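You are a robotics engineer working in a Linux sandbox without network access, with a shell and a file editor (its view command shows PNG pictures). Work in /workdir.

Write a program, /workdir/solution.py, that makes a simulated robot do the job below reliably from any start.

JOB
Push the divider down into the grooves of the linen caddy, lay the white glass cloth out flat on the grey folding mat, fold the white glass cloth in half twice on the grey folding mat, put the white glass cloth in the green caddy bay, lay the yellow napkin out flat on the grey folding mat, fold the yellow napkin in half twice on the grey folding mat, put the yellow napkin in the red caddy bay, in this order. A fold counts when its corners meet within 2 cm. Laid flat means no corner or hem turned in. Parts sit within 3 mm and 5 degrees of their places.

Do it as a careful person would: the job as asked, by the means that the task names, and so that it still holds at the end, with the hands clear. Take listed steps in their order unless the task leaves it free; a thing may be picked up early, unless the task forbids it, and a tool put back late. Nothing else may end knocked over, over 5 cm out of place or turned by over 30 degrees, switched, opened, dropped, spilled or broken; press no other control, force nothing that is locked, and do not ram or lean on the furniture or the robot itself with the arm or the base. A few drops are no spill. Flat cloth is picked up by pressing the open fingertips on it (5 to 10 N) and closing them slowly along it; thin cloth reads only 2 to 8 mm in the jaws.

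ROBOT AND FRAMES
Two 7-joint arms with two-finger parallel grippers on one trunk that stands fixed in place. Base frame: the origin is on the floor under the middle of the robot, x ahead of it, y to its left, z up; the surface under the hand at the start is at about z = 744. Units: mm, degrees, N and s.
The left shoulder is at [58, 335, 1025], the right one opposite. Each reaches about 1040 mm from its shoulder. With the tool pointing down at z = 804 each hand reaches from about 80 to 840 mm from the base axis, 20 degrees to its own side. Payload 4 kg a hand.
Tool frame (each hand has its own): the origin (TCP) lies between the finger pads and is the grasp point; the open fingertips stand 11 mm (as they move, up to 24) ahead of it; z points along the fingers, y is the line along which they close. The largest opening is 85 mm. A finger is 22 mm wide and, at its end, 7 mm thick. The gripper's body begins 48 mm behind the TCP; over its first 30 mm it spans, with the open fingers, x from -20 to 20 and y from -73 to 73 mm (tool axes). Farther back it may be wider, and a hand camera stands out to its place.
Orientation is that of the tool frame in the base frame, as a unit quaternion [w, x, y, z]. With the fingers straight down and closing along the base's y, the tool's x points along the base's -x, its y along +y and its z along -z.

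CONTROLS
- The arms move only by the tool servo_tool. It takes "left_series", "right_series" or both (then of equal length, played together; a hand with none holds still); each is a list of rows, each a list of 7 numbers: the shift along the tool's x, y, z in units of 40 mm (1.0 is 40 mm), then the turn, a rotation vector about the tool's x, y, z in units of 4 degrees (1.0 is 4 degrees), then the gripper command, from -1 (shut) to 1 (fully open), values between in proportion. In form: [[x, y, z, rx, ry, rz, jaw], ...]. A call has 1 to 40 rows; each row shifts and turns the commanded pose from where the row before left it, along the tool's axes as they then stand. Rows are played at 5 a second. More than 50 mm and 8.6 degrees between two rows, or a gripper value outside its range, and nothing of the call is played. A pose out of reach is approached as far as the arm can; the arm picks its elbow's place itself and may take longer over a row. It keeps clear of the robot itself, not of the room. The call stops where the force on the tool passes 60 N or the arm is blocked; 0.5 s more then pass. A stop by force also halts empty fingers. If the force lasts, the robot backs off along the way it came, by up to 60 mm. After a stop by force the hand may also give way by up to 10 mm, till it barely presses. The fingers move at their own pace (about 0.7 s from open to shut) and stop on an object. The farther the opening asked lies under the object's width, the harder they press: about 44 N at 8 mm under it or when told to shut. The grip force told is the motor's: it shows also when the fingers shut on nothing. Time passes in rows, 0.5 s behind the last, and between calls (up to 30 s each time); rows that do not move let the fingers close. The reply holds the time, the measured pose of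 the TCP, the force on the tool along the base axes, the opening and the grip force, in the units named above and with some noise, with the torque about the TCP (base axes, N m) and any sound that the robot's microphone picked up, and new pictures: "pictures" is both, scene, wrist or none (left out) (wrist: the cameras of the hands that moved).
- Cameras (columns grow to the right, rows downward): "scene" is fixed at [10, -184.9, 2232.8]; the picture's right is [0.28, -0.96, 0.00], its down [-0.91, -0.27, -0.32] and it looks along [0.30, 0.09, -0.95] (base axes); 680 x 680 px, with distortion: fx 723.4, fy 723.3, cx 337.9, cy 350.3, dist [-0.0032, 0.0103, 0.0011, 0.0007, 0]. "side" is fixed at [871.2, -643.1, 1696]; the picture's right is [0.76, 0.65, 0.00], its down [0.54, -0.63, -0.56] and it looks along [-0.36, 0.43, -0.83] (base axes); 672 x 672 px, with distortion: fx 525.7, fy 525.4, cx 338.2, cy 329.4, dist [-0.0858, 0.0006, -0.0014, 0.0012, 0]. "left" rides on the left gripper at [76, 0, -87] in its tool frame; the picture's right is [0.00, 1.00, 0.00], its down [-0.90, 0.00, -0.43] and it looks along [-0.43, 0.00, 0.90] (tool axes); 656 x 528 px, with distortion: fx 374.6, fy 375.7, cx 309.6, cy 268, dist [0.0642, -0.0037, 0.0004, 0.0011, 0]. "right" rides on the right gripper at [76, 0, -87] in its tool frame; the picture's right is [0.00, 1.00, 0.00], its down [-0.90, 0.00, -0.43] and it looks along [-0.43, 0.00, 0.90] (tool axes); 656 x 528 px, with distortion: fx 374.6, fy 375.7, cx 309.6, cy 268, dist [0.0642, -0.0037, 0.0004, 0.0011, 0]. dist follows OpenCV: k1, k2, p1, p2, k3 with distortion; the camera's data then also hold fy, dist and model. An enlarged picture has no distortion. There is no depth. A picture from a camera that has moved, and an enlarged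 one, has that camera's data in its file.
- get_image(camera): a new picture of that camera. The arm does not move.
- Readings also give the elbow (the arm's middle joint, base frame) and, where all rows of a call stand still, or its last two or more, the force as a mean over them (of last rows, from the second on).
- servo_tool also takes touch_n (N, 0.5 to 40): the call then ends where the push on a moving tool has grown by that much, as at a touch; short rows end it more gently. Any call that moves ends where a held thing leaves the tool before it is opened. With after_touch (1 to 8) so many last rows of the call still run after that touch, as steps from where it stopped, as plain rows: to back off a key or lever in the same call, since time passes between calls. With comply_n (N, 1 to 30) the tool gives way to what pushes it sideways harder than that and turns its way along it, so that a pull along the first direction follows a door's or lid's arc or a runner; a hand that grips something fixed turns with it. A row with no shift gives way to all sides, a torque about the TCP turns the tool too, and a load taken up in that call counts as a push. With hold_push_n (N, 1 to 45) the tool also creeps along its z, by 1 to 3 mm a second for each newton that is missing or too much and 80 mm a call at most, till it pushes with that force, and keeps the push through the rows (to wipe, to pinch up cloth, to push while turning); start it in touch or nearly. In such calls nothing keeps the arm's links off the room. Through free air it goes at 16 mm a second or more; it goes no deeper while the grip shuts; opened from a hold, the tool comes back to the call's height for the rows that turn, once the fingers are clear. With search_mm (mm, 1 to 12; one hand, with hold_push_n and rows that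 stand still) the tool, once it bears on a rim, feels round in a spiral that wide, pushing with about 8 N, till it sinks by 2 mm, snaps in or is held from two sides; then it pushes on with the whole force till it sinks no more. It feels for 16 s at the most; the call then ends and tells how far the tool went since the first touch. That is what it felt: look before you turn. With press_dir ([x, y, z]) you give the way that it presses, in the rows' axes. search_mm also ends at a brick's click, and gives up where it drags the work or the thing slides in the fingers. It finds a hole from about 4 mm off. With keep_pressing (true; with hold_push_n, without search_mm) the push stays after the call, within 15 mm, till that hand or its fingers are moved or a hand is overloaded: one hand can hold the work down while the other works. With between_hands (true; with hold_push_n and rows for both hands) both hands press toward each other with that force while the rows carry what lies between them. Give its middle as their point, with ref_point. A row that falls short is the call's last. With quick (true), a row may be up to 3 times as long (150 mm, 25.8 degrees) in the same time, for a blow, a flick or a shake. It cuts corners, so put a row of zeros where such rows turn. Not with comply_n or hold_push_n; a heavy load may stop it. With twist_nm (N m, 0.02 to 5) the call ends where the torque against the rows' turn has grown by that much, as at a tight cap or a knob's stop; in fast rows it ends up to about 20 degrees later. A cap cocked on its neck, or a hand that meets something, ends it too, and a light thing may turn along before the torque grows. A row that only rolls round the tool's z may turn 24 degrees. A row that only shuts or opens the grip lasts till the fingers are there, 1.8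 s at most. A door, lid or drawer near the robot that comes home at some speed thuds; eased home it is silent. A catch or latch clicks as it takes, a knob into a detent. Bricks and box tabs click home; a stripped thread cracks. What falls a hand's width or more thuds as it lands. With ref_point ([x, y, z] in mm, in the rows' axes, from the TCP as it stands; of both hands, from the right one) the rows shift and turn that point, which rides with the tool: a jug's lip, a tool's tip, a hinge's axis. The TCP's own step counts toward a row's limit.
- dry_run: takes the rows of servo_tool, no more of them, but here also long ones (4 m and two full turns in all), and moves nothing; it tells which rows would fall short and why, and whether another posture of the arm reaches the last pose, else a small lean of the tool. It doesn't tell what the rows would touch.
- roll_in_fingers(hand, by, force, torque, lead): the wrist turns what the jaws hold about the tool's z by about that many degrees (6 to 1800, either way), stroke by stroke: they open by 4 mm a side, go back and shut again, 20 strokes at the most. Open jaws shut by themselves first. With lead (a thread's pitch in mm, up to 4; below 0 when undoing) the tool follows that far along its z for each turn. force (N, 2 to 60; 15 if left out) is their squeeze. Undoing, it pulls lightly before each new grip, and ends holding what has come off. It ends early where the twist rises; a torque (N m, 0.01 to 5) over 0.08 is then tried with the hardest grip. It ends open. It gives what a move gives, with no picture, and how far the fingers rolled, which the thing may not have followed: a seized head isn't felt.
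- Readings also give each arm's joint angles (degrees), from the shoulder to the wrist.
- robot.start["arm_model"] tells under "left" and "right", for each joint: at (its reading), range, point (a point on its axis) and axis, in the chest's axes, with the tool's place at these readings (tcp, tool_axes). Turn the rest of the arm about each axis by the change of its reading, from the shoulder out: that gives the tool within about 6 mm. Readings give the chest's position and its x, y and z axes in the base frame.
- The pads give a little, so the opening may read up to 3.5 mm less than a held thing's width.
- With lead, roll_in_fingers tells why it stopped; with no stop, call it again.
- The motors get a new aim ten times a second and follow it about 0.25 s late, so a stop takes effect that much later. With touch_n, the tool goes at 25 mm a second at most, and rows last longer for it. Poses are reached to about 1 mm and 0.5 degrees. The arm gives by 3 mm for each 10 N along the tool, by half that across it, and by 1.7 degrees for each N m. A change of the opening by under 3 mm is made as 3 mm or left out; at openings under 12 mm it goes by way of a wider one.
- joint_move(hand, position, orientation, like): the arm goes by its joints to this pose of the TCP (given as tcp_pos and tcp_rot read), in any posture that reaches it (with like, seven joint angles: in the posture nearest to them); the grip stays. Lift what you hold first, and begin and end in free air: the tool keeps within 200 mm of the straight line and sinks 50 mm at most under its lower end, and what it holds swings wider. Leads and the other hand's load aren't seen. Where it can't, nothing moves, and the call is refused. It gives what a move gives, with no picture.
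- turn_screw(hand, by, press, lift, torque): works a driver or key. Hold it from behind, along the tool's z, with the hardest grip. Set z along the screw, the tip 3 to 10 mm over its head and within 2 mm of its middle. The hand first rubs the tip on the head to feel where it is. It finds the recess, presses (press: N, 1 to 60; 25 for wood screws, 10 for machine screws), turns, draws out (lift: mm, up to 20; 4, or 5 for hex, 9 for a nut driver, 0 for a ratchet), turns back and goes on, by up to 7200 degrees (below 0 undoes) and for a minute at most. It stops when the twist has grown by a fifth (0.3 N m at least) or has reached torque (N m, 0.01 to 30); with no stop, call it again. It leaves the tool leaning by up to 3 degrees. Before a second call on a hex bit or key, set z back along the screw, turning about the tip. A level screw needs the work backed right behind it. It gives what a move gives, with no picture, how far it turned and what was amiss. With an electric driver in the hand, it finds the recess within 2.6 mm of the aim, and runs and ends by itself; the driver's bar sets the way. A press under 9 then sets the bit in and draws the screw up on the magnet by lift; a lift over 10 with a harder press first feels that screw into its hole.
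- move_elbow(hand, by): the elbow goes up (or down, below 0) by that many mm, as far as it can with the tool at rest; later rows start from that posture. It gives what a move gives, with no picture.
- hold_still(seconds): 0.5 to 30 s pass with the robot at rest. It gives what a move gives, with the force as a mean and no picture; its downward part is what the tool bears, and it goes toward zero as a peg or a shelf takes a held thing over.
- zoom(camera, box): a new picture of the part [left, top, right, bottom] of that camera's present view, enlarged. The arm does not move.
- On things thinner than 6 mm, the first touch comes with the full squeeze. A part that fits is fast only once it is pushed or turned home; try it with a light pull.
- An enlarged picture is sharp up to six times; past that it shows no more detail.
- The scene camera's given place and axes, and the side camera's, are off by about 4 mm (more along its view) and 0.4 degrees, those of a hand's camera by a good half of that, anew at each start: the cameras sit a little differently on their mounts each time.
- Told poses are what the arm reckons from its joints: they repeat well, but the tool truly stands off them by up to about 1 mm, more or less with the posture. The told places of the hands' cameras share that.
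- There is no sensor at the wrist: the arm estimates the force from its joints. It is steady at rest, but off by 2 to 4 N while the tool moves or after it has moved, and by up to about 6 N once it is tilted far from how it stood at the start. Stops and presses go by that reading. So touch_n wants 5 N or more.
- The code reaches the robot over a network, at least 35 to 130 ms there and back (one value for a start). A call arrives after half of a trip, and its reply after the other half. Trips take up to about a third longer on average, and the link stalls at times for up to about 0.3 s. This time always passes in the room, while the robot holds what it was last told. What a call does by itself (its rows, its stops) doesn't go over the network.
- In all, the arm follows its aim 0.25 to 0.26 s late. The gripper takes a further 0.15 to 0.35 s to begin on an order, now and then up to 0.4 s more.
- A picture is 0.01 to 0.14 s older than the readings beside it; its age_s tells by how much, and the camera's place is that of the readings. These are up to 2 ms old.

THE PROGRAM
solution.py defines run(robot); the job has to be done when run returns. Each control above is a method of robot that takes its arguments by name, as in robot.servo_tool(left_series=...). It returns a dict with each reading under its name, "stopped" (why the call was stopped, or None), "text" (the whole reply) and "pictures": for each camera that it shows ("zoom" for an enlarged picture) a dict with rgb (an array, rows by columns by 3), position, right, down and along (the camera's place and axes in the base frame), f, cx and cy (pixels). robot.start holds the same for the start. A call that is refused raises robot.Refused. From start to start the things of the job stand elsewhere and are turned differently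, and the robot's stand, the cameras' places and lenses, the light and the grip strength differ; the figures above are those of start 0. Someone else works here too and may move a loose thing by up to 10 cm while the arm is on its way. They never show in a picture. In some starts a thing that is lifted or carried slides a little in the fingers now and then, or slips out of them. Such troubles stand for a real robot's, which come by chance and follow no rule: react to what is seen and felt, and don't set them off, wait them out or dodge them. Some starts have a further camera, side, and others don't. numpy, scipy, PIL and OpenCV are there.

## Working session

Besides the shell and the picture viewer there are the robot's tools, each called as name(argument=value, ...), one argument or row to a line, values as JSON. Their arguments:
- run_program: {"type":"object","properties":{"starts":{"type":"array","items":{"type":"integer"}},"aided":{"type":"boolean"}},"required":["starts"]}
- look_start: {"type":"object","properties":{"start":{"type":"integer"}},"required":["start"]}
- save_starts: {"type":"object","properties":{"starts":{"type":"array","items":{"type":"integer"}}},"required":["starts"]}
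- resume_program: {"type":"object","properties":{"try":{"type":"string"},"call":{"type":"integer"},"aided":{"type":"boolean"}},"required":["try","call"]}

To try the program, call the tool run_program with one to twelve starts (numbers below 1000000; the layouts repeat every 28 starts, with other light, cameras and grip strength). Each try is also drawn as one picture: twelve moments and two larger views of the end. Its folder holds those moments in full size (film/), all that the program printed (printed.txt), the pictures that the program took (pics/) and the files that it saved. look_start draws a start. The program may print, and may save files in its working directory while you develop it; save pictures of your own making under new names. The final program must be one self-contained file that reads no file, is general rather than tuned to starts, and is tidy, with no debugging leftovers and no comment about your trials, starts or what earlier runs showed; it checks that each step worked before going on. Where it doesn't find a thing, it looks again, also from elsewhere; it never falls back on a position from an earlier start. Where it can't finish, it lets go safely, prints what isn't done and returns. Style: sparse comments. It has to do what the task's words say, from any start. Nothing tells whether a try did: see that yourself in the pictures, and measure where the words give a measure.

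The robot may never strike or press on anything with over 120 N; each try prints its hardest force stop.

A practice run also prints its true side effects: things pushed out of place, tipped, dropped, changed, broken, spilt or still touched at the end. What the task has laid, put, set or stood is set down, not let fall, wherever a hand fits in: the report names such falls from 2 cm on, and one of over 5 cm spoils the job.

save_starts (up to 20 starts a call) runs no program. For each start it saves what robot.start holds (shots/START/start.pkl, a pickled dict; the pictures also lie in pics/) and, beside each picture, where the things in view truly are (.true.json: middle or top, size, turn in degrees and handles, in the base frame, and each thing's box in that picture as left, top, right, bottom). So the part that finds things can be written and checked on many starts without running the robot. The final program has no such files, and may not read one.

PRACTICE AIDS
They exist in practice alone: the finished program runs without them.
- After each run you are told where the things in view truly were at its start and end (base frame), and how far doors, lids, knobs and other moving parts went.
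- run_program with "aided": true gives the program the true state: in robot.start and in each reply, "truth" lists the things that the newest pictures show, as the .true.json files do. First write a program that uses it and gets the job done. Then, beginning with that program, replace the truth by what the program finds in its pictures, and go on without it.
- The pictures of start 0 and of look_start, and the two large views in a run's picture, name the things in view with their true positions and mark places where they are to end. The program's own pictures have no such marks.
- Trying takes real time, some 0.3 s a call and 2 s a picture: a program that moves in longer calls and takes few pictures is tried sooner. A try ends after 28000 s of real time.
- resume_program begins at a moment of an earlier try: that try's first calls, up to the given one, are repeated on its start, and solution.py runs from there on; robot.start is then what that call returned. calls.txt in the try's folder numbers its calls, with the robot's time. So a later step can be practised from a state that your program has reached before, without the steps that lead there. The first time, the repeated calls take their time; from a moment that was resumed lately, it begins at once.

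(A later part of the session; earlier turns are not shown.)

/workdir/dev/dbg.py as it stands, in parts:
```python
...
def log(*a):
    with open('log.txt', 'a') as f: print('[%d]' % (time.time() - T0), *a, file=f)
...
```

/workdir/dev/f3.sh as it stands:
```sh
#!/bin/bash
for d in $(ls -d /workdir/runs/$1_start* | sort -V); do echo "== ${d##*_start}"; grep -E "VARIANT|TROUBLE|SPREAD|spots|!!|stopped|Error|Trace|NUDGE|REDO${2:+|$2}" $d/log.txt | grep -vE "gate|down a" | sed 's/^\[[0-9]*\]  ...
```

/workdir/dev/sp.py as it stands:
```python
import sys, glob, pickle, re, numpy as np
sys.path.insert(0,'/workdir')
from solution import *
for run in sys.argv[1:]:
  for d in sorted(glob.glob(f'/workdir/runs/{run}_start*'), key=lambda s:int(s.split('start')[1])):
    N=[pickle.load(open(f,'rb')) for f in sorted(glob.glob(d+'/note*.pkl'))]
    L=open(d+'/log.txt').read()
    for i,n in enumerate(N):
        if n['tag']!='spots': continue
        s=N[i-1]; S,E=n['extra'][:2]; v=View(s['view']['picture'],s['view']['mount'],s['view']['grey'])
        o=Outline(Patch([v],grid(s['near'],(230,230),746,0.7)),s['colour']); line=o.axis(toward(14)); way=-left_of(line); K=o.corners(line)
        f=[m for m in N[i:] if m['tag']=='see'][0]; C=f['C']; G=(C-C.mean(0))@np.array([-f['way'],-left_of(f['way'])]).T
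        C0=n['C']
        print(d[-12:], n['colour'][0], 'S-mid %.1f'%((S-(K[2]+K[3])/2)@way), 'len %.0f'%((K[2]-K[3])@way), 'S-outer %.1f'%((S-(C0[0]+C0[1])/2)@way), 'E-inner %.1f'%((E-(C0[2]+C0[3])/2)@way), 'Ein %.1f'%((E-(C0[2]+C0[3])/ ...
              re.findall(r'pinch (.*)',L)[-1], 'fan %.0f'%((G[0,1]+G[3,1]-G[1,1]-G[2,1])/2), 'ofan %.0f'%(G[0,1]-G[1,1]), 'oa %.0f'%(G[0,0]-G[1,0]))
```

```bash
cd /workdir && nproc; for d in runs/051_start*; do python3 - "$d" <<'E'
import sys,os,re
d=sys.argv[1]; L=open(d+'/log.txt').read().splitlines(); T=int(re.match(r'\[(\d+)\]',L[-1]).group(1))
print(d[-8:], 'dur',T, 'end', round(os.path.getmtime(d+'/log.txt')%1000), end=' | ')
E
done; echo; grep -E " t [0-9]+" runs/052_start16/log.txt | sed -E 's/^(\[[0-9]+\]) ([a-z]+ [a-z]+).* t ([0-9]+).*/\1 \2 \3/' | tr '\n' ';'
```

```text
2
_start11 dur 385 end 476 | start123 dur 407 end 499 | start151 dur 371 end 521 | start179 dur 365 end 458 | start207 dur 356 end 503 | start235 dur 380 end 522 | start263 dur 381 end 474 | start291 dur 355 end 501 | start319 dur 345 end 492 | _start39 dur 394 end 486 | _start67 dur 359 end 505 | _start95 dur 373 end 466 | 
[62] white see 48;[187] white see 88;[311] white see 124;[362] white see 142;[362] white spots 142;[498] white draped 172;[532] white see 189;[578] white gripped 204;[603] white gate 208;[629] white down 212;[641] white see 216;[647] yellow see 219;[651] yellow see 221;[654] yellow see 223;[692] yellow see 236;[836] yellow see 276;[957] yellow see 311;[1006] yellow see 329;[1006] yellow spots 329;[1155] yellow draped 361;[1193] yellow see 379;[1219] yellow gripped 393;[1247] yellow gate 397;[1272] yellow down 401;[1282] yellow see 406;
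```

```bash
cd /workdir
cat src/divider.py
```

```text
def standing(way):
    return np.c_[way, left_of(way), UP]


class Hold:
    """A hand's pose on the divider, in the board's axes (along, across, up) from the middle of its foot."""

    def __init__(self, arms, h, place, frame):
        self.arms, self.h, self.place, self.frame = arms, h, np.array(place, float), frame

    def pose(self, foot, axes, opening=SHUT):
        return foot + axes @ self.place, axes @ self.frame, opening

    def goal(self, *pose):
        return {self.h: self.pose(*pose)}

    def foot(self):
        return self.arms.place(self.h) - self.arms.frame(self.h) @ self.frame.T @ self.place

    def firm(self):
        return 4 < self.arms.width(self.h) < 11

    def close(self, **options):
        stages = [self.arms.pose(self.h, opening=w) for w in (40, 32, 24, 18, 13, SHUT, SHUT)]
        self.arms.follow({self.h: stages}, **options)
        return self.firm()

    def let_go(self):
        self.arms.grip([self.h], 50)
        self.arms.shift([self.h], UP * 70)


class Divider:
    """Takes the divider from where it stands or has fallen and seats it in the caddy's grooves."""

    def __init__(self, room):
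        self.room, self.arms, self.eyes = room, room.arms, room.eyes
        self.near = room.mat + X * 235
        self.untouched = True

    def fit(self):
        for _ in range(7):
            foot, axes = self.find()
            self.near, self.untouched = foot, False
            if abs(axes[2, 1]) > 0.5:
                self.set_up(foot, axes)
            elif hold := self.pick(foot, axes):
                if axes[2, 2] < 0.999:
                    self.stand_on_mat(hold)
                elif self.insert(hold) and self.press_home():
                    return
        raise Trouble("the divider won't go into its grooves")

    def find(self):
        views = []
        for i, offset in enumerate(((-140, -70), (20, -90), (-110, 30), (-60, -190), (-180, -30))):
            views.append(self.eyes.look("right", self.near + at(offset, 0), 420, 270))
            if i == 0 and not self.untouched:
                continue
            score, foot, axes = locate_divider(views[-3:], self.room.caddy, self.near, 130 + 20 * i, i == 0, i)
            log('locate', i, round(score, 2), I(foot + axes[:, 2] * 35), I(axes[:, 0] * 100), I(axes[:, 2] * 100), thing(self.arms, 'divider'))
            if score < 0.57:
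                continue
            way = outward(axes[:, 0])
            axes = np.c_[way, np.cross(axes[:, 2], way), axes[:, 2]]
            if axes[2, 2] < 0.999:
                return foot, axes
            view = self.eyes.look("right", foot + left_of(way) * 130 - way * 75, 350, heading(way) + 180)
            score, foot, axes = locate_divider([view], self.room.caddy, foot, 15, True)
            log('  close', round(score, 2), np.round(foot + axes[:, 2] * 35, 1))
            if score > 0.57:
                return foot, standing(outward(axes[:, 0]))
        raise Trouble("the divider can't be found")

    def plan(self, foot, axes):
        """The least slanted hold in reach; tipping the board a little toward the robot gains reach."""
        options = itertools.product(range(0, 21), range(0, 51, 5), (0, 15, 30))
        for tip, lean, offset in sorted(options, key=lambda o: o[0] / 3 + (o[1] / 40) ** 2 + o[2] / 40):
            hold = Hold(self.arms, "right", (-offset, 0, 57), leaned(upright(180), -X, lean))
            tipped = turned(-axes[:, 0], tip) @ axes
            if self.arms.spare_reach("right", *hold.pose(foot, tipped)[:2]) > 3:
                return hold, tipped
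        raise Trouble("the divider is out of reach")

    def pick(self, foot, axes):
        arms = self.arms
        hold, tipped = self.plan(foot, axes)
        up = tipped[:, 2]
        arms.travel(hold.goal(foot + up * 45, tipped, 50), 890)
        blocked = arms.move(hold.goal(foot, tipped, 50), touch_n=14)["stopped"]
        if blocked or not hold.close():
            hold.let_go()
            return None
        arms.move(hold.goal(foot + up * 30, tipped), step=10)
        arms.move(hold.goal(at(foot - X * 30, 812), standing(unit(flat(axes[:, 0])))), step=20)
        return hold if hold.firm() else None

    def stand_on_mat(self, hold):
        self.near, axes = self.room.mat - Y * 20, standing(toward(70))
        self.arms.travel(hold.goal(self.near + UP * 45, axes), 880)
        if not hold.firm():
            self.near = hold.foot()
            return
        self.arms.move(hold.goal(self.near - UP * 8, axes), step=5, touch_n=6)
        hold.let_go()

    def set_up(self, foot, axes):
        """The right hand lifts the lying board by its edges, the left takes it over and stands it on the mat."""
        arms, up = self.arms, axes[:, 2]
        face = axes[:, 1] * np.sign(axes[2, 1])
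        axes = np.c_[np.cross(face, up), face, up]
        edges = Hold(arms, "right", (0, 12, 35), -np.c_[X, UP, Y])
        arms.travel(edges.goal(foot + face * 30, axes, OPEN), 890)
        if arms.move(edges.goal(foot - face * 12, axes, OPEN), step=5, touch_n=6)["stopped"]:
            arms.shift(["right"], face * 5)
        arms.grip(["right"], SHUT)
        log('flat', grips(arms), I(edges.foot() - foot))
        if not 64 < arms.width("right") < 74:
            arms.grip(["right"], OPEN)
            arms.shift(["right"], UP * 70)
            clear = unit(flat(self.room.mat - foot)) * 70
            arms.drag("right", foot + up * 35 + face * 7, clear, 6, 8)
            self.near = foot + clear
            return
        edges.place = (arms.place("right") - foot) @ axes
        foot, axes = np.array([480, self.room.mat[1] / 2, 850]), turned(X, -45) @ standing(-X)
        faces = Hold(arms, "left", (-75, 0, 42), upright(0))
        arms.travel(edges.goal(foot, axes), 880)
        self.near = edges.foot()
        arms.travel(faces.goal(foot + axes[:, 2] * 70, axes, 45), 950)
        arms.move(faces.goal(foot, axes, 45), step=15)
        faces.close(comply_n=6)
        log('taken', grips(arms), I(arms.force('left')))
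        if arms.width("left") > 4:
            arms.grip(["right"], OPEN)
            arms.shift(["right"], axes[:, 1] * 90)
            self.room.park("right")
            self.stand_on_mat(Hold(arms, "left", (75, 0, 42), upright(180)))
            self.room.park("left")
        else:
            faces.let_go()
            self.room.park("left")
            lying = turned(X, -90) @ standing(-X)
            arms.travel(edges.goal(self.room.mat + UP * 30, lying))
            arms.move(edges.goal(self.room.mat - UP * 10, lying), step=5, touch_n=6)
            arms.move({"right": (arms.place("right") + UP * 2, None, OPEN)})
            self.near = edges.foot()

    def insert(self, hold):
        """One end goes into its groove and against the wall, then the other end follows."""
        arms, caddy = self.arms, self.room.caddy
        arms.move(hold.goal(at(caddy.middle, 830), standing(caddy.line)), step=30)
        if hold.firm():
            caddy = self.room.find_caddy(35, SHUT)

        def goal(along, depth, tilt):
            axes = turned(left_of(caddy.line), tilt) @ standing(caddy.line)
            corner = at(caddy.middle, CADDY_RIM - depth) + caddy.line * (DIVIDER_HALF + along)
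            return hold.goal(corner - axes[:, 0] * DIVIDER_HALF, axes)

        steps = (((-2.5, -32, 3), {}), ((-2.5, 8, 3), {"touch_n": 10}), ((3.0, 8, 3), {"step": 3}),
                 ((2.0, 8, 0), {"turn": 1, "touch_n": 12}), ((2.0, 33, 0), {"touch_n": 12}))
        for (along, depth, tilt), options in steps:
            self.near = hold.foot()
            if not hold.firm():
                hold.let_go()
                return False
            if along == 3.0:
                depth = min(depth, CADDY_RIM - hold.foot()[2] + 5)
            r = arms.move(goal(along, depth, tilt), **options)
            log('step', r['stopped'] and 'touch', np.round(hold.foot() - caddy.middle, 1), I(arms.force('right')))
        down = [float(c) for c in arms.frame("right").T @ -UP]
        arms.follow({"right": [arms.pose("right")] * 8}, hold_push_n=18, press_dir=down)
        log('pushed', np.round(hold.foot() - caddy.middle, 1))
        if hold.firm() and hold.foot()[2] > CADDY_RIM - 7:
            arms.shift(["right"], UP * 45)
            self.stand_on_mat(hold)
            return False
        hold.let_go()
        return True

    def press_home(self):
        arms, caddy = self.arms, self.room.caddy
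        seated = DIVIDER_FOOT + DIVIDER_HEIGHT
        arms.travel({"right": (at(caddy.middle, seated + TIP + 30), closing_along(caddy.line), SHUT)})
        if arms.shift(["right"], -UP * 38, step=6, touch_n=6)["stopped"]:
            arms.press(["right"], 28, 8)
        top = arms.tip("right")[2]
        log('top', top)
        arms.shift(["right"], UP * 60)
        return abs(top - seated) < 2.5
```

```bash
cd /workdir; wc -l src/*.py; cat src/cloth.py
```

```text
  222 src/cloth.py
  193 src/divider.py
  290 src/motion.py
   51 src/room.py
  328 src/sight.py
 1084 total


class Cloth:
    """Lays one cloth out on the mat, folds it twice and puts it in its bay."""

    def __init__(self, room, colour, depth, breadth, bay):
        self.room, self.arms, self.eyes, self.mat = room, room.arms, room.eyes, room.mat
        self.colour, self.depth, self.breadth, self.bay = colour, depth, breadth, bay
        self.near = self.mat + at((60, 385), 0)
        self.outline = None

    def see(self, height, z):
        """Looks at the cloth from above, and again until the picture holds all of it."""
        for attempt in range(4):
            h = "left" if self.near[1] > self.mat[1] + 200 else "right"
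            self.room.park("right" if h == "left" else "left")
            view = self.eyes.overview(h, self.near, height + 40 * attempt)
            patch = Patch([view], grid(self.near, (400, 400), z, 1.5))
            outline = Outline(patch, self.colour, patch.points[..., 0] > self.room.edge)
            note(self, 'see', view, outline)
            if outline.area < self.depth * self.breadth / 12:
                self.near = self.mat + Y * (0, 385, -200, 0)[attempt]
                continue
            self.near, self.outline = outline.middle(), outline
            if outline.whole:
                break
        if self.outline is None:
            raise Trouble(f"the {self.colour} cloth can't be found")
        return self.outline

    def corners(self):
        return self.outline.corners(self.outline.axis(X))

    def corner_spots(self, side=-X):
        """For each hand, where it pinches its corner on that side, and the ways along the two edges from there."""
        corners, spots = self.corners()[::-int(side[0])], {}
        for h, (own, other, opposite) in zip(HANDS, ((0, 1, 3), (1, 0, 2))):
            across, along = (unit(corners[i] - corners[own]) for i in (other, opposite))
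            spots[h] = at(corners[own] + along * 15 + across * 30, 743), across, along
        return spots

    def awkward(self, h, spot, margin):
        """How far a spot lies out of reach, off the table or on the mat's step."""
        off_mat = max(abs(spot - self.mat)[:2] - MAT_SIZE / 2 - (12, 30))
        return (max(0, max(self.room.edge + 22, 258) + margin - spot[0]) + max(0, margin - off_mat)
                + self.arms.out_of_reach(h, spot + UP * TIP, upright(180), margin))

    def bring_within_reach(self):
        """Pulls each near corner to where its hand can pinch it; pushed cloth would only buckle."""
        for _ in range(3):
            spots = {h: spot for h, spot in self.corner_spots().items() if self.awkward(h, spot[0], 0) > 2}
            if not spots:
                return
            for h, (spot, across, along) in spots.items():
                shifts = [by for by in grid(-X * 50, (180, 120), 0, 6).reshape(-1, 3) if by @ across > -0.25 * norm(by) and norm(by) > 35]
                by = min(shifts, key=lambda by: norm(by) + 20 * self.awkward(h, spot + by, 14))
                ahead = 50 * np.maximum(0, (unit(by) @ along, unit(by) @ across))
                point = spot + along * (25 + ahead[0]) + across * (10 + ahead[1] + np.clip(-by @ along, 0, 110))
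                log('drag', h, 'by', I(by), 'at', I(point - spot), 'spot', I(spot - self.mat))
                self.arms.drag("left", point, by, 8, 10, closing_along(across))
            self.near = self.near + by / 2
            self.see(560, TABLE + 2)

    def lay(self):
        self.see(560, TABLE + 2)
        self.bring_within_reach()
        side = -X
        for _ in range(5):
            self.hang_and_drape(side)
            self.see(480, MAT_TOP + 1)
            if self.lies_flat() and not getattr(self, 'again', 0):
                return
            side = -side
            self.again = 0
        raise Trouble(f"the {self.colour} cloth won't lie flat")

    def lies_flat(self):
        corners = self.corners()
        sides = np.linalg.norm(corners - np.roll(corners, -1, 0), axis=1)
        log('flat?', I(sides), round(self.outline.area / self.depth / self.breadth, 3), I([self.outline.corner_angle(c) for c in corners]))
        return (np.all(abs(self.outline.points - self.mat)[:, :2] < MAT_SIZE / 2 + 3)
                and np.all(sides > np.tile((self.breadth, self.depth), 2) - 20)
                and max(map(self.outline.corner_angle, corners)) < 112
                and self.outline.area > 0.93 * self.depth * self.breadth)

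    def hang_and_drape(self, side):
        """Lifts the cloth by its corners on that side and draws it down onto the mat from the other."""
        arms, depth = self.arms, self.depth
        spots = self.corner_spots(side)
        lean = min(lean for lean in range(0, 41, 2) if lean == 40 or all(
            arms.spare_reach(h, p + UP * TIP, leaned(upright(180), -X, lean)) > 0 for h, (p, _, _) in spots.items()))
        arms.pinch({h: (p, p + across * 22, leaned(closing_along(across), left_of(across) * -SIDE[h], lean))
                    for h, (p, across, _) in spots.items()}, 44)
        pair = Pair(arms, lean)
        if not pair.follow([(at(pair.middle - side * 8, 783), pair.line, lean)], step=15):
            pair.follow([(at(pair.middle, 750), pair.line)])
            arms.grip(HANDS, 40)
            arms.shift(HANDS, UP * 40)
            return
        pair.gap = self.breadth - 97
        goal, top = flat(self.mat - Y * 10), 750 + depth
        start, end = goal - side * 165, goal + side * (depth / 2 - 10)

        def station(p, z, lean, line=Y):
            return at(p, z), line, -lean * side[0]

        rise, way = pair.middle - side * 70, start - pair.middle
        pair.follow([station(rise + way * 0.1, 935, 10, pair.line), station(rise + way * 0.35, top, 15, pair.line)]
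                    + [station(start, top, 15)] * 6, step=30)
        log('  hang', grips(arms), I(corners(arms, self.colour) - at(start, 745)))
        pair.follow([station(start + side * 15, top - 74, 15), station(start + side * 90, top - 100, 15),
                     station(start + side * 180, top - 170, 10), station(end - side * 15, 790, 5), station(end, 772, 0)], step=16)
        pair.follow([station(end, 748, 0)], step=12)
        arms.press(HANDS, 8)
        arms.follow({h: [arms.pose(h, arms.place(h) + SIDE[h] * Y * w / 2, None, w) for w in (14, 22, 30, 38, 46, 52, 52)]
                     for h in HANDS}, hold_push_n=8)
        arms.shift(HANDS, UP * 35 - X * 5)
        self.near = self.mat

    def fold(self):
        self.fold_across()
        self.see(420, MAT_TOP + 2)
        self.fold_along()
        self.see(330, MAT_TOP + 7)

    def fold_across(self):
        """Lifts the cloth by the middles of its sides and lays the hanging halves down together."""
        arms, half = self.arms, self.depth / 2
        near_left, near_right, far_right, far_left = self.corners()
        line = unit(far_left - far_right)
        left = at(far_left + unit(near_left - far_left) * (half - 6) - line * 19, 742)
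        right = at(far_right + unit(near_right - far_right) * (half + 2) + line * 19, 742)
        yaw = heading(left - right)
        arms.pinch({"left": (left, left, upright(yaw + 180)), "right": (right, right, upright(yaw))}, 46)
        pair, line, way = Pair(arms), toward(104), toward(14)
        stretch = np.clip((norm(flat(self.mat - arms.shoulder["left"])) - 580) / 100, 0, 1)
        self.near = self.mat + at((-28, -3), 0) + at((-30, 20), 0) * stretch
        spine, hang = self.near + way * (half / 2 + 5), 722 + half
        pair.follow([(at(pair.middle, hang + 25), pair.line)], step=20)
        pair.follow([(at(spine - way * (half + 45), hang + 30), line)], step=20, turn=4)
        log('  hang', grips(arms))
        pair.follow([(at(spine - way * (half - 15), hang - 20), line), (at(spine - way * 45, 773), line),
                     (at(spine - way * 15, 755), line)], step=15)
        arms.move({h: (arms.place(h) + way * 15, None, 32) for h in HANDS}, step=5)
        arms.shift(HANDS, way * 30, step=10)
        arms.shift(HANDS, UP * 50)

    def fold_along(self):
        """Bares the lower layer at the open edge, lifts the strip there and at its spine and lays it down doubled."""
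        arms, half = self.arms, self.breadth / 2
        line = self.outline.axis(toward(14))
        way = -left_of(line)
        middle = at(self.near + way * 0.7, 746)
        V = dict(dict(cut=8, slide=8, s_in=12, s_off=0.5, e_in=-0.5, gap=4, push=24, still=False), **self.V)
        if V['cut']:
            arms.drag("right", at(self.outline.edge(self.outline.edge(middle, line, 25) - line * 100, way, 15) - way * 35, 747), way * V['cut'], frame=upright(heading(line) + 90))
        if V['slide']:
            arms.drag("right", at(self.outline.edge(middle, line, 25) - line * 65, 747), line * V['slide'])
        if V['slide'] or V['cut']:
            self.see(420, MAT_TOP + 2)
        spine = self.outline.edge(middle, line, 25)
        middle = at(np.mean([self.outline.edge(spine - line * 20, side, 12) for side in (way, -way)], 0), 746) + way * V['s_off']
        spine = at(self.outline.edge(middle, line, 25) - line * V['s_in'], 748)
        hem = at(self.outline.edge(middle, -line, 12) - line * V['e_in'], 746)
        note(self, 'spots', spine, hem)
        frames = leaned(upright(heading(line) + 180), line, 4), upright(heading(line))
        arms.pinch({h: (p, p, frame) for h, p, frame in zip(HANDS, (spine, hem), frames)}, 46, V['push'], V['still'])
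        pair = Pair(arms)
        pair.gap += V['gap']
        end = pair.middle + way * max(50, half + hem[1] - 65)

        def station(back, z):
            return at(end - way * back, 745 + z), pair.line

        pair.follow([(at(pair.middle, 762 + half), pair.line), station(half + 95, half + 17)], step=18)
        hang_note(self, way)
        pair.follow([station(half + 70, half - 15), station(half + 25, half - 22), station(25, 28), station(0, 10)], step=14)
        self.way = way; note(self, 'draped')
        arms.grip(HANDS, 26)
        pair.gap += 56
        pair.follow([(*station(0, 20), 0, 26), (*station(0, 70), 0, 26)], step=12)
        self.room.park("left")
        self.room.park("right")
        self.near, self.way = end - way * half / 2, way

    def put_away(self):
        """Takes the packet by its last fold and draws it over the caddy's wall into the bay."""
        arms, outline = self.arms, self.outline
        caddy = self.room.find_caddy(filled=self.bay == "red")
        way = outline.axis(self.way)
        front = outline.points[(outline.points - self.near) @ way > self.breadth / 8] @ left_of(way)
        middle = self.near + left_of(way) * ((front.min() + front.max()) / 2 - self.near @ left_of(way))
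        nose = at(outline.edge(middle, way, 11), 747)
        inside, w, roll, slip, push = self.scoop
        arms.pinch({"right": (nose - way * (inside - w / 2) + UP * w / 2 * math.sin(math.radians(roll)), nose - way * (inside - slip),
                              leaned(closing_along(way), way, roll))}, w, push)
        note(self, 'gripped')
        bay = flat(caddy.bay(self.bay))
        into = min((-caddy.line, caddy.line, caddy.to_green, -caddy.to_green), key=lambda way: way[1])
        beyond = (bay - caddy.middle) @ into > BAY_OFFSET / 2

        def over(p, way, z):
            return at(p, z + TIP), closing_along(way), SHUT

        start, gate = flat(arms.tip("right")), bay - into * (150 + 2 * BAY_OFFSET * beyond)
        length = norm(gate - start)
        curve = interpolate.CubicHermiteSpline((0, 1), (start, gate), (way * length, into * length))
        arms.follow({"right": [over(curve(s), unit(curve(s, 1)) + way * (1 - s) + into * s, 755 + 52 * s)
                               for s in np.linspace(0.1, 1, 10)]}, step=15)
        self.way = into; note(self, 'gate')
        end = min(self.breadth / 4 - 18, 64 if abs(into @ caddy.to_green) > 0.5 else 74)
        route = [(-240, 807), (-140, 838), (-60, 838)] if beyond else [(-30, 807)]
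        arms.follow({"right": [over(bay + into * along, into, z) for along, z in route + [(end - 15, 790), (end, 762)]]}, step=15)
        note(self, 'down')
        log('  down', grips(arms))
        arms.move({"right": (arms.place("right") + into * 4 + UP * 2, None, 26)}, step=3)
        arms.shift(["right"], UP * 80)
        self.near, self.way = bay, into
        if end < self.breadth / 4 - 20:
            note(self, 'released')
            arms.drag("right", bay + into * 55 + UP * 9, into * 14, 6, 3)
        self.see(330, CADDY_FLOOR + 7)
```

```bash
cd /workdir; cat src/motion.py
```

```text
import itertools
import math

import cv2
import numpy as np
from scipy import interpolate, ndimage, optimize
from scipy.spatial.transform import Rotation

HANDS = ("left", "right")
SIDE = {"left": 1.0, "right": -1.0}
X, Y, UP = np.eye(3)
TIP = 24.0
SHUT, OPEN = 0.0, 85.0
CAMERA = np.array([76.0, 0.0, -87.0])

TABLE, MAT_TOP, CADDY_FLOOR, CADDY_RIM = 740.0, 744.0, 747.0, 782.0
MAT_SIZE, CADDY_HALF = np.array([350, 430]), np.array([203, 118])
BAY_OFFSET, FLOOR_GAP, FLOOR_HALF = 100.0, 13.1, 101.1
DIVIDER_FOOT, DIVIDER_HALF, DIVIDER_HEIGHT = 746.0, 108.5, 70.0
DIVIDER_OUTLINE = np.array([[-108.5, 0, 0], [108.5, 0, 0], [108.5, 0, 42], [41, 0, 70], [-41, 0, 70], [-108.5, 0, 42]])
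RIM_SAMPLES = np.array([12, 5, 6, 6, 6, 5])


class Trouble(Exception):
    pass


def norm(v):
    return float(np.linalg.norm(v))


def unit(v):
    return np.asarray(v, float) / max(norm(v), 1e-9)


def at(p, z):
    return np.array([p[0], p[1], z], float)


def flat(v):
    return at(v, 0.0)


def left_of(v):
    return np.cross(UP, v)


def heading(v):
    return math.degrees(math.atan2(v[1], v[0]))


def toward(degrees):
    return np.array([math.cos(math.radians(degrees)), math.sin(math.radians(degrees)), 0.0])


def outward(v):
    """The sense of a line that points ahead or to the left."""
    return v if v @ toward(50) > 0 else -v


def turned(axis, degrees):
    return Rotation.from_rotvec(unit(axis) * math.radians(degrees)).as_matrix()


def upright(yaw):
    """Fingers down; at yaw 180 they close along y with the camera on the far side."""
    return turned(UP, yaw) @ np.diag([-1.0, 1.0, -1.0])


def leaned(frame, way, degrees):
    """The frame with its wrist tipped toward a level direction."""
    return turned(np.cross(UP, way), degrees) @ frame


def split(frame, h):
    """Lean (a rotation vector) and yaw, in the span that this arm's last joint covers."""
    back = -frame[:, 2]
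    lean = unit(np.cross(UP, back)) * math.acos(np.clip(back[2], -1, 1))
    level = Rotation.from_rotvec(-lean).as_matrix() @ frame
    seam = -SIDE[h] * 30
    return lean, (heading(-level[:, 0]) - seam) % 360 + seam


def blend(a, b, t, h):
    (lean_a, yaw_a), (lean_b, yaw_b) = split(a, h), split(b, h)
    lean = Rotation.from_rotvec(lean_a + (lean_b - lean_a) * t).as_matrix()
    return lean @ upright(yaw_a + (yaw_b - yaw_a) * t)


def angle_between(a, b):
    return math.degrees(Rotation.from_matrix(a.T @ b).magnitude())


def closing_along(way, near_yaw=180.0):
    return upright((heading(way) - near_yaw) % 180 - 90 + near_yaw)


def tips_ahead(opening):
    return TIP - 13 * (opening / OPEN) ** 2.5


class Arms:
    def __init__(self, robot):
        self.robot = robot
        self.now = dict(robot.start)
        self.opening = {h: 85.0 for h in HANDS}
        chest = np.array(robot.start["chest position"], float)
        self.shoulder, self.span, self.hand_length = {}, {}, {}
        for h in HANDS:
            model = robot.start["arm_model"][h]
            points = np.array(model["point"], float)
            self.shoulder[h] = chest + points[1]
            self.span[h] = norm(points[3] - points[1]) + norm(points[5] - points[3])
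            self.hand_length[h] = norm(model["tcp"] - points[5])

    def call(self, control, **arguments):
        reply = getattr(self.robot, control)(**arguments)
        self.now.update(reply)
        return reply

    def place(self, h):
        return np.array(self.now[h + "_tcp_pos"], float)

    def frame(self, h):
        w, x, y, z = self.now[h + "_tcp_rot"]
        return Rotation.from_quat([x, y, z, w]).as_matrix()

    def tip(self, h):
        return self.place(h) + TIP * self.frame(h)[:, 2]

    def width(self, h):
        return self.now[h + "_width"]

    def force(self, h):
        return np.array(self.now[h + "_ft_force"], float)

    def spare_reach(self, h, place, frame):
        wrist = place - self.hand_length[h] * frame[:, 2]
        return self.span[h] - 12 - norm(wrist - self.shoulder[h])

    def out_of_reach(self, h, place, frame, margin):
        """By how much the wrist would be too far from the shoulder, or too near."""
        spare = self.spare_reach(h, place, frame)
        return max(0, margin - spare, margin + spare - self.span[h] + 262)

    def rows(self, h, poses):
        p, f = self.place(h), self.frame(h)
        rows = []
        for q, g, opening in poses:
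            turn = Rotation.from_matrix(f.T @ g).as_rotvec(degrees=True)
            rows.append([*map(float, f.T @ (q - p) / 40), *map(float, turn / 4), opening / 42.5 - 1])
            p, f = q, g
        return rows

    def follow(self, paths, step=40.0, turn=7.0, **options):
        """Plays lists of (place, frame, opening), equally long for both hands, cut into rows."""
        last = {h: (self.place(h), self.frame(h)) for h in paths}
        poses = {h: [] for h in paths}
        for i in range(len(next(iter(paths.values())))):
            count = 1
            for h, path in paths.items():
                (p, f), (q, g, _) = last[h], path[i]
                swing = sum(angle_between(blend(f, g, t, h), blend(f, g, t + 0.5, h)) for t in (0, 0.5))
                count = max(count, math.ceil(norm(q - p) / step), math.ceil(swing / turn))
            for h, path in paths.items():
                (p, f), (q, g, opening) = last[h], path[i]
                poses[h] += [(p + (q - p) * k / count, blend(f, g, k / count, h), opening)
                             for k in range(1, count + 1)]
                last[h] = q, g
        total = len(next(iter(poses.values())))
        for i in range(0, total, 40):
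            series = {h + "_series": self.rows(h, poses[h][i:i + 40]) for h in poses}
            reply = self.call("servo_tool", **series, **options)
            for h in poses:
                self.opening[h] = poses[h][i:i + 40][-1][2]
            if reply["stopped"]:
                break
        return reply

    def pose(self, h, place=None, frame=None, opening=None):
        return (self.place(h) if place is None else np.asarray(place, float),
                self.frame(h) if frame is None else frame,
                self.opening[h] if opening is None else float(opening))

    def move(self, goals, **options):
        return self.follow({h: [self.pose(h, *goal)] for h, goal in goals.items()}, **options)

    def shift(self, hands, by, **options):
        return self.move({h: (self.place(h) + by,) for h in hands}, **options)

    def grip(self, hands, opening):
        return self.move({h: (None, None, opening) for h in hands})

    def drawn_in(self, h, place, frame):
        """The place, or the nearest on the level way to the shoulder that the arm reaches."""
        back = unit(flat(self.shoulder[h] - place))
        while self.spare_reach(h, place, frame) < 3 and norm(flat(place - self.shoulder[h])) > 200:
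            place = place + back * 5
        return place

    def travel(self, goals, height=870.0, **options):
        """Up, across and down, to (place, frame, opening) of each hand."""
        paths = {}
        for h, goal in goals.items():
            ends = self.pose(h), self.pose(h, *goal)
            paths[h] = [(self.drawn_in(h, at(p, max(p[2], height)), f), f, w) for p, f, w in ends] + [ends[1]]
        return self.follow(paths, **options)

    def press(self, hands, push, rows=4):
        return self.follow({h: [self.pose(h)] * rows for h in hands}, hold_push_n=push)

    def drag(self, h, point, by, push=8.0, step=4.0, frame=None):
        """Presses the shut fingertips on a point and draws them along."""
        frame = self.reaching(h, point, closing_along(by) if frame is None else frame)
        self.travel({h: (point + UP * 30 - TIP * frame[:, 2], frame, SHUT)}, 830)
        self.shift([h], -UP * 27)
        self.press([h], push, 5)
        self.shift([h], by, step=step, hold_push_n=push)
        self.shift([h], UP * 35)

    def pinch(self, spots, opening, push=8.0, still=False):
        """Presses the open fingertips on cloth and shuts them slowly; a spot is (start, end, frame) of their middle."""
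        def pose(h, width, lift=0.0):
            start, end, frame = spots[h]
            return start + (end - start) * (1 - width / opening) + lift - tips_ahead(width) * frame[:, 2], frame, width

        middle = np.mean([spot[0] for spot in spots.values()], 0)
        self.travel({h: pose(h, opening, UP * 28 + unit(flat(spots[h][0] - middle)) * 15) for h in spots}, 830)
        self.follow({h: [pose(h, opening, UP * 22), pose(h, opening, UP * 3)] for h in spots})
        self.press(spots, push)
        sunk = {h: self.place(h) - pose(h, opening)[0] for h in spots}
        steps = np.linspace(opening, 13, 6)[1:]
        for _ in range(4):
            paths = {h: [self.pose(h, None, None, min(w, self.opening[h])) if still else pose(h, min(w, self.opening[h]), sunk[h]) for w in steps] for h in spots}
            t = self.now['clock']
            if not self.follow(paths, hold_push_n=push)["stopped"]:
                break
            log('  stopped', grips(self))
            self.opening.update({h: max(13, self.width(h)) for h in spots})
            steps = steps[steps <= max(self.opening[h] for h in spots)]
            self.press(spots, push)
        log('  closed', grips(self), round(self.now['clock'] - t, 1))
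        if push > 10:
            self.press(spots, 4, 3)
        self.grip(spots, SHUT)
        log('  pinch', [(self.width(h), self.now[h + '_finger_force'], round(self.tip(h)[2])) for h in spots])

    def reaching(self, h, tip, frame):
        """The frame, leaned toward or away from the shoulder as far as it takes to reach the point."""
        inward = unit(flat(self.shoulder[h] - tip))
        for lean in sorted(range(-24, 40, 2), key=abs):
            leaning = leaned(frame, inward, lean)
            if not self.out_of_reach(h, tip - TIP * leaning[:, 2], leaning, 3):
                return leaning
        return frame

    def unwind(self, h, place):
        """Goes by the joints to the place, elbow up and fingers down."""
        x, y, z, w = Rotation.from_matrix(upright(180)).as_quat()
        self.call("joint_move", hand=h, position=[float(v) for v in place],
                  orientation=[float(v) for v in (w, x, y, z)], like=[-25, 15, -30, 95, 8, 72, -10])


class Pair:
    """Both hands with cloth between them, moved as one."""

    def __init__(self, arms, lean=0.0):
        self.arms = arms
        left, right = (flat(arms.tip(h)) for h in HANDS)
        self.middle, self.line, self.gap = (left + right) / 2, unit(left - right), norm(left - right)
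        self.frames = {h: leaned(arms.frame(h), left_of(self.line), -lean) for h in HANDS}

    def poses(self, middle, line, lean=0.0, opening=SHUT):
        """The wrists lean about their line as asked, and farther where the reach takes it."""
        turn = turned(UP, heading(line) - heading(self.line))
        tips = {h: middle + SIDE[h] * line * self.gap / 2 for h in HANDS}
        for lean in np.arange(lean, 45):
            frames = {h: leaned(turn @ self.frames[h], left_of(line), lean) for h in HANDS}
            poses = {h: (tips[h] - TIP * frames[h][:, 2], frames[h], opening) for h in HANDS}
            if min(self.arms.spare_reach(h, *poses[h][:2]) for h in HANDS) > 3:
                break
        return poses

    def follow(self, stations, **options):
        poses = [self.poses(*station) for station in stations]
        reply = self.arms.follow({h: [pose[h] for pose in poses] for h in HANDS}, **options)
        return not reply["stopped"] and self.holds()

    def holds(self):
        return min(self.arms.width(h) for h in HANDS) > 0.8
```

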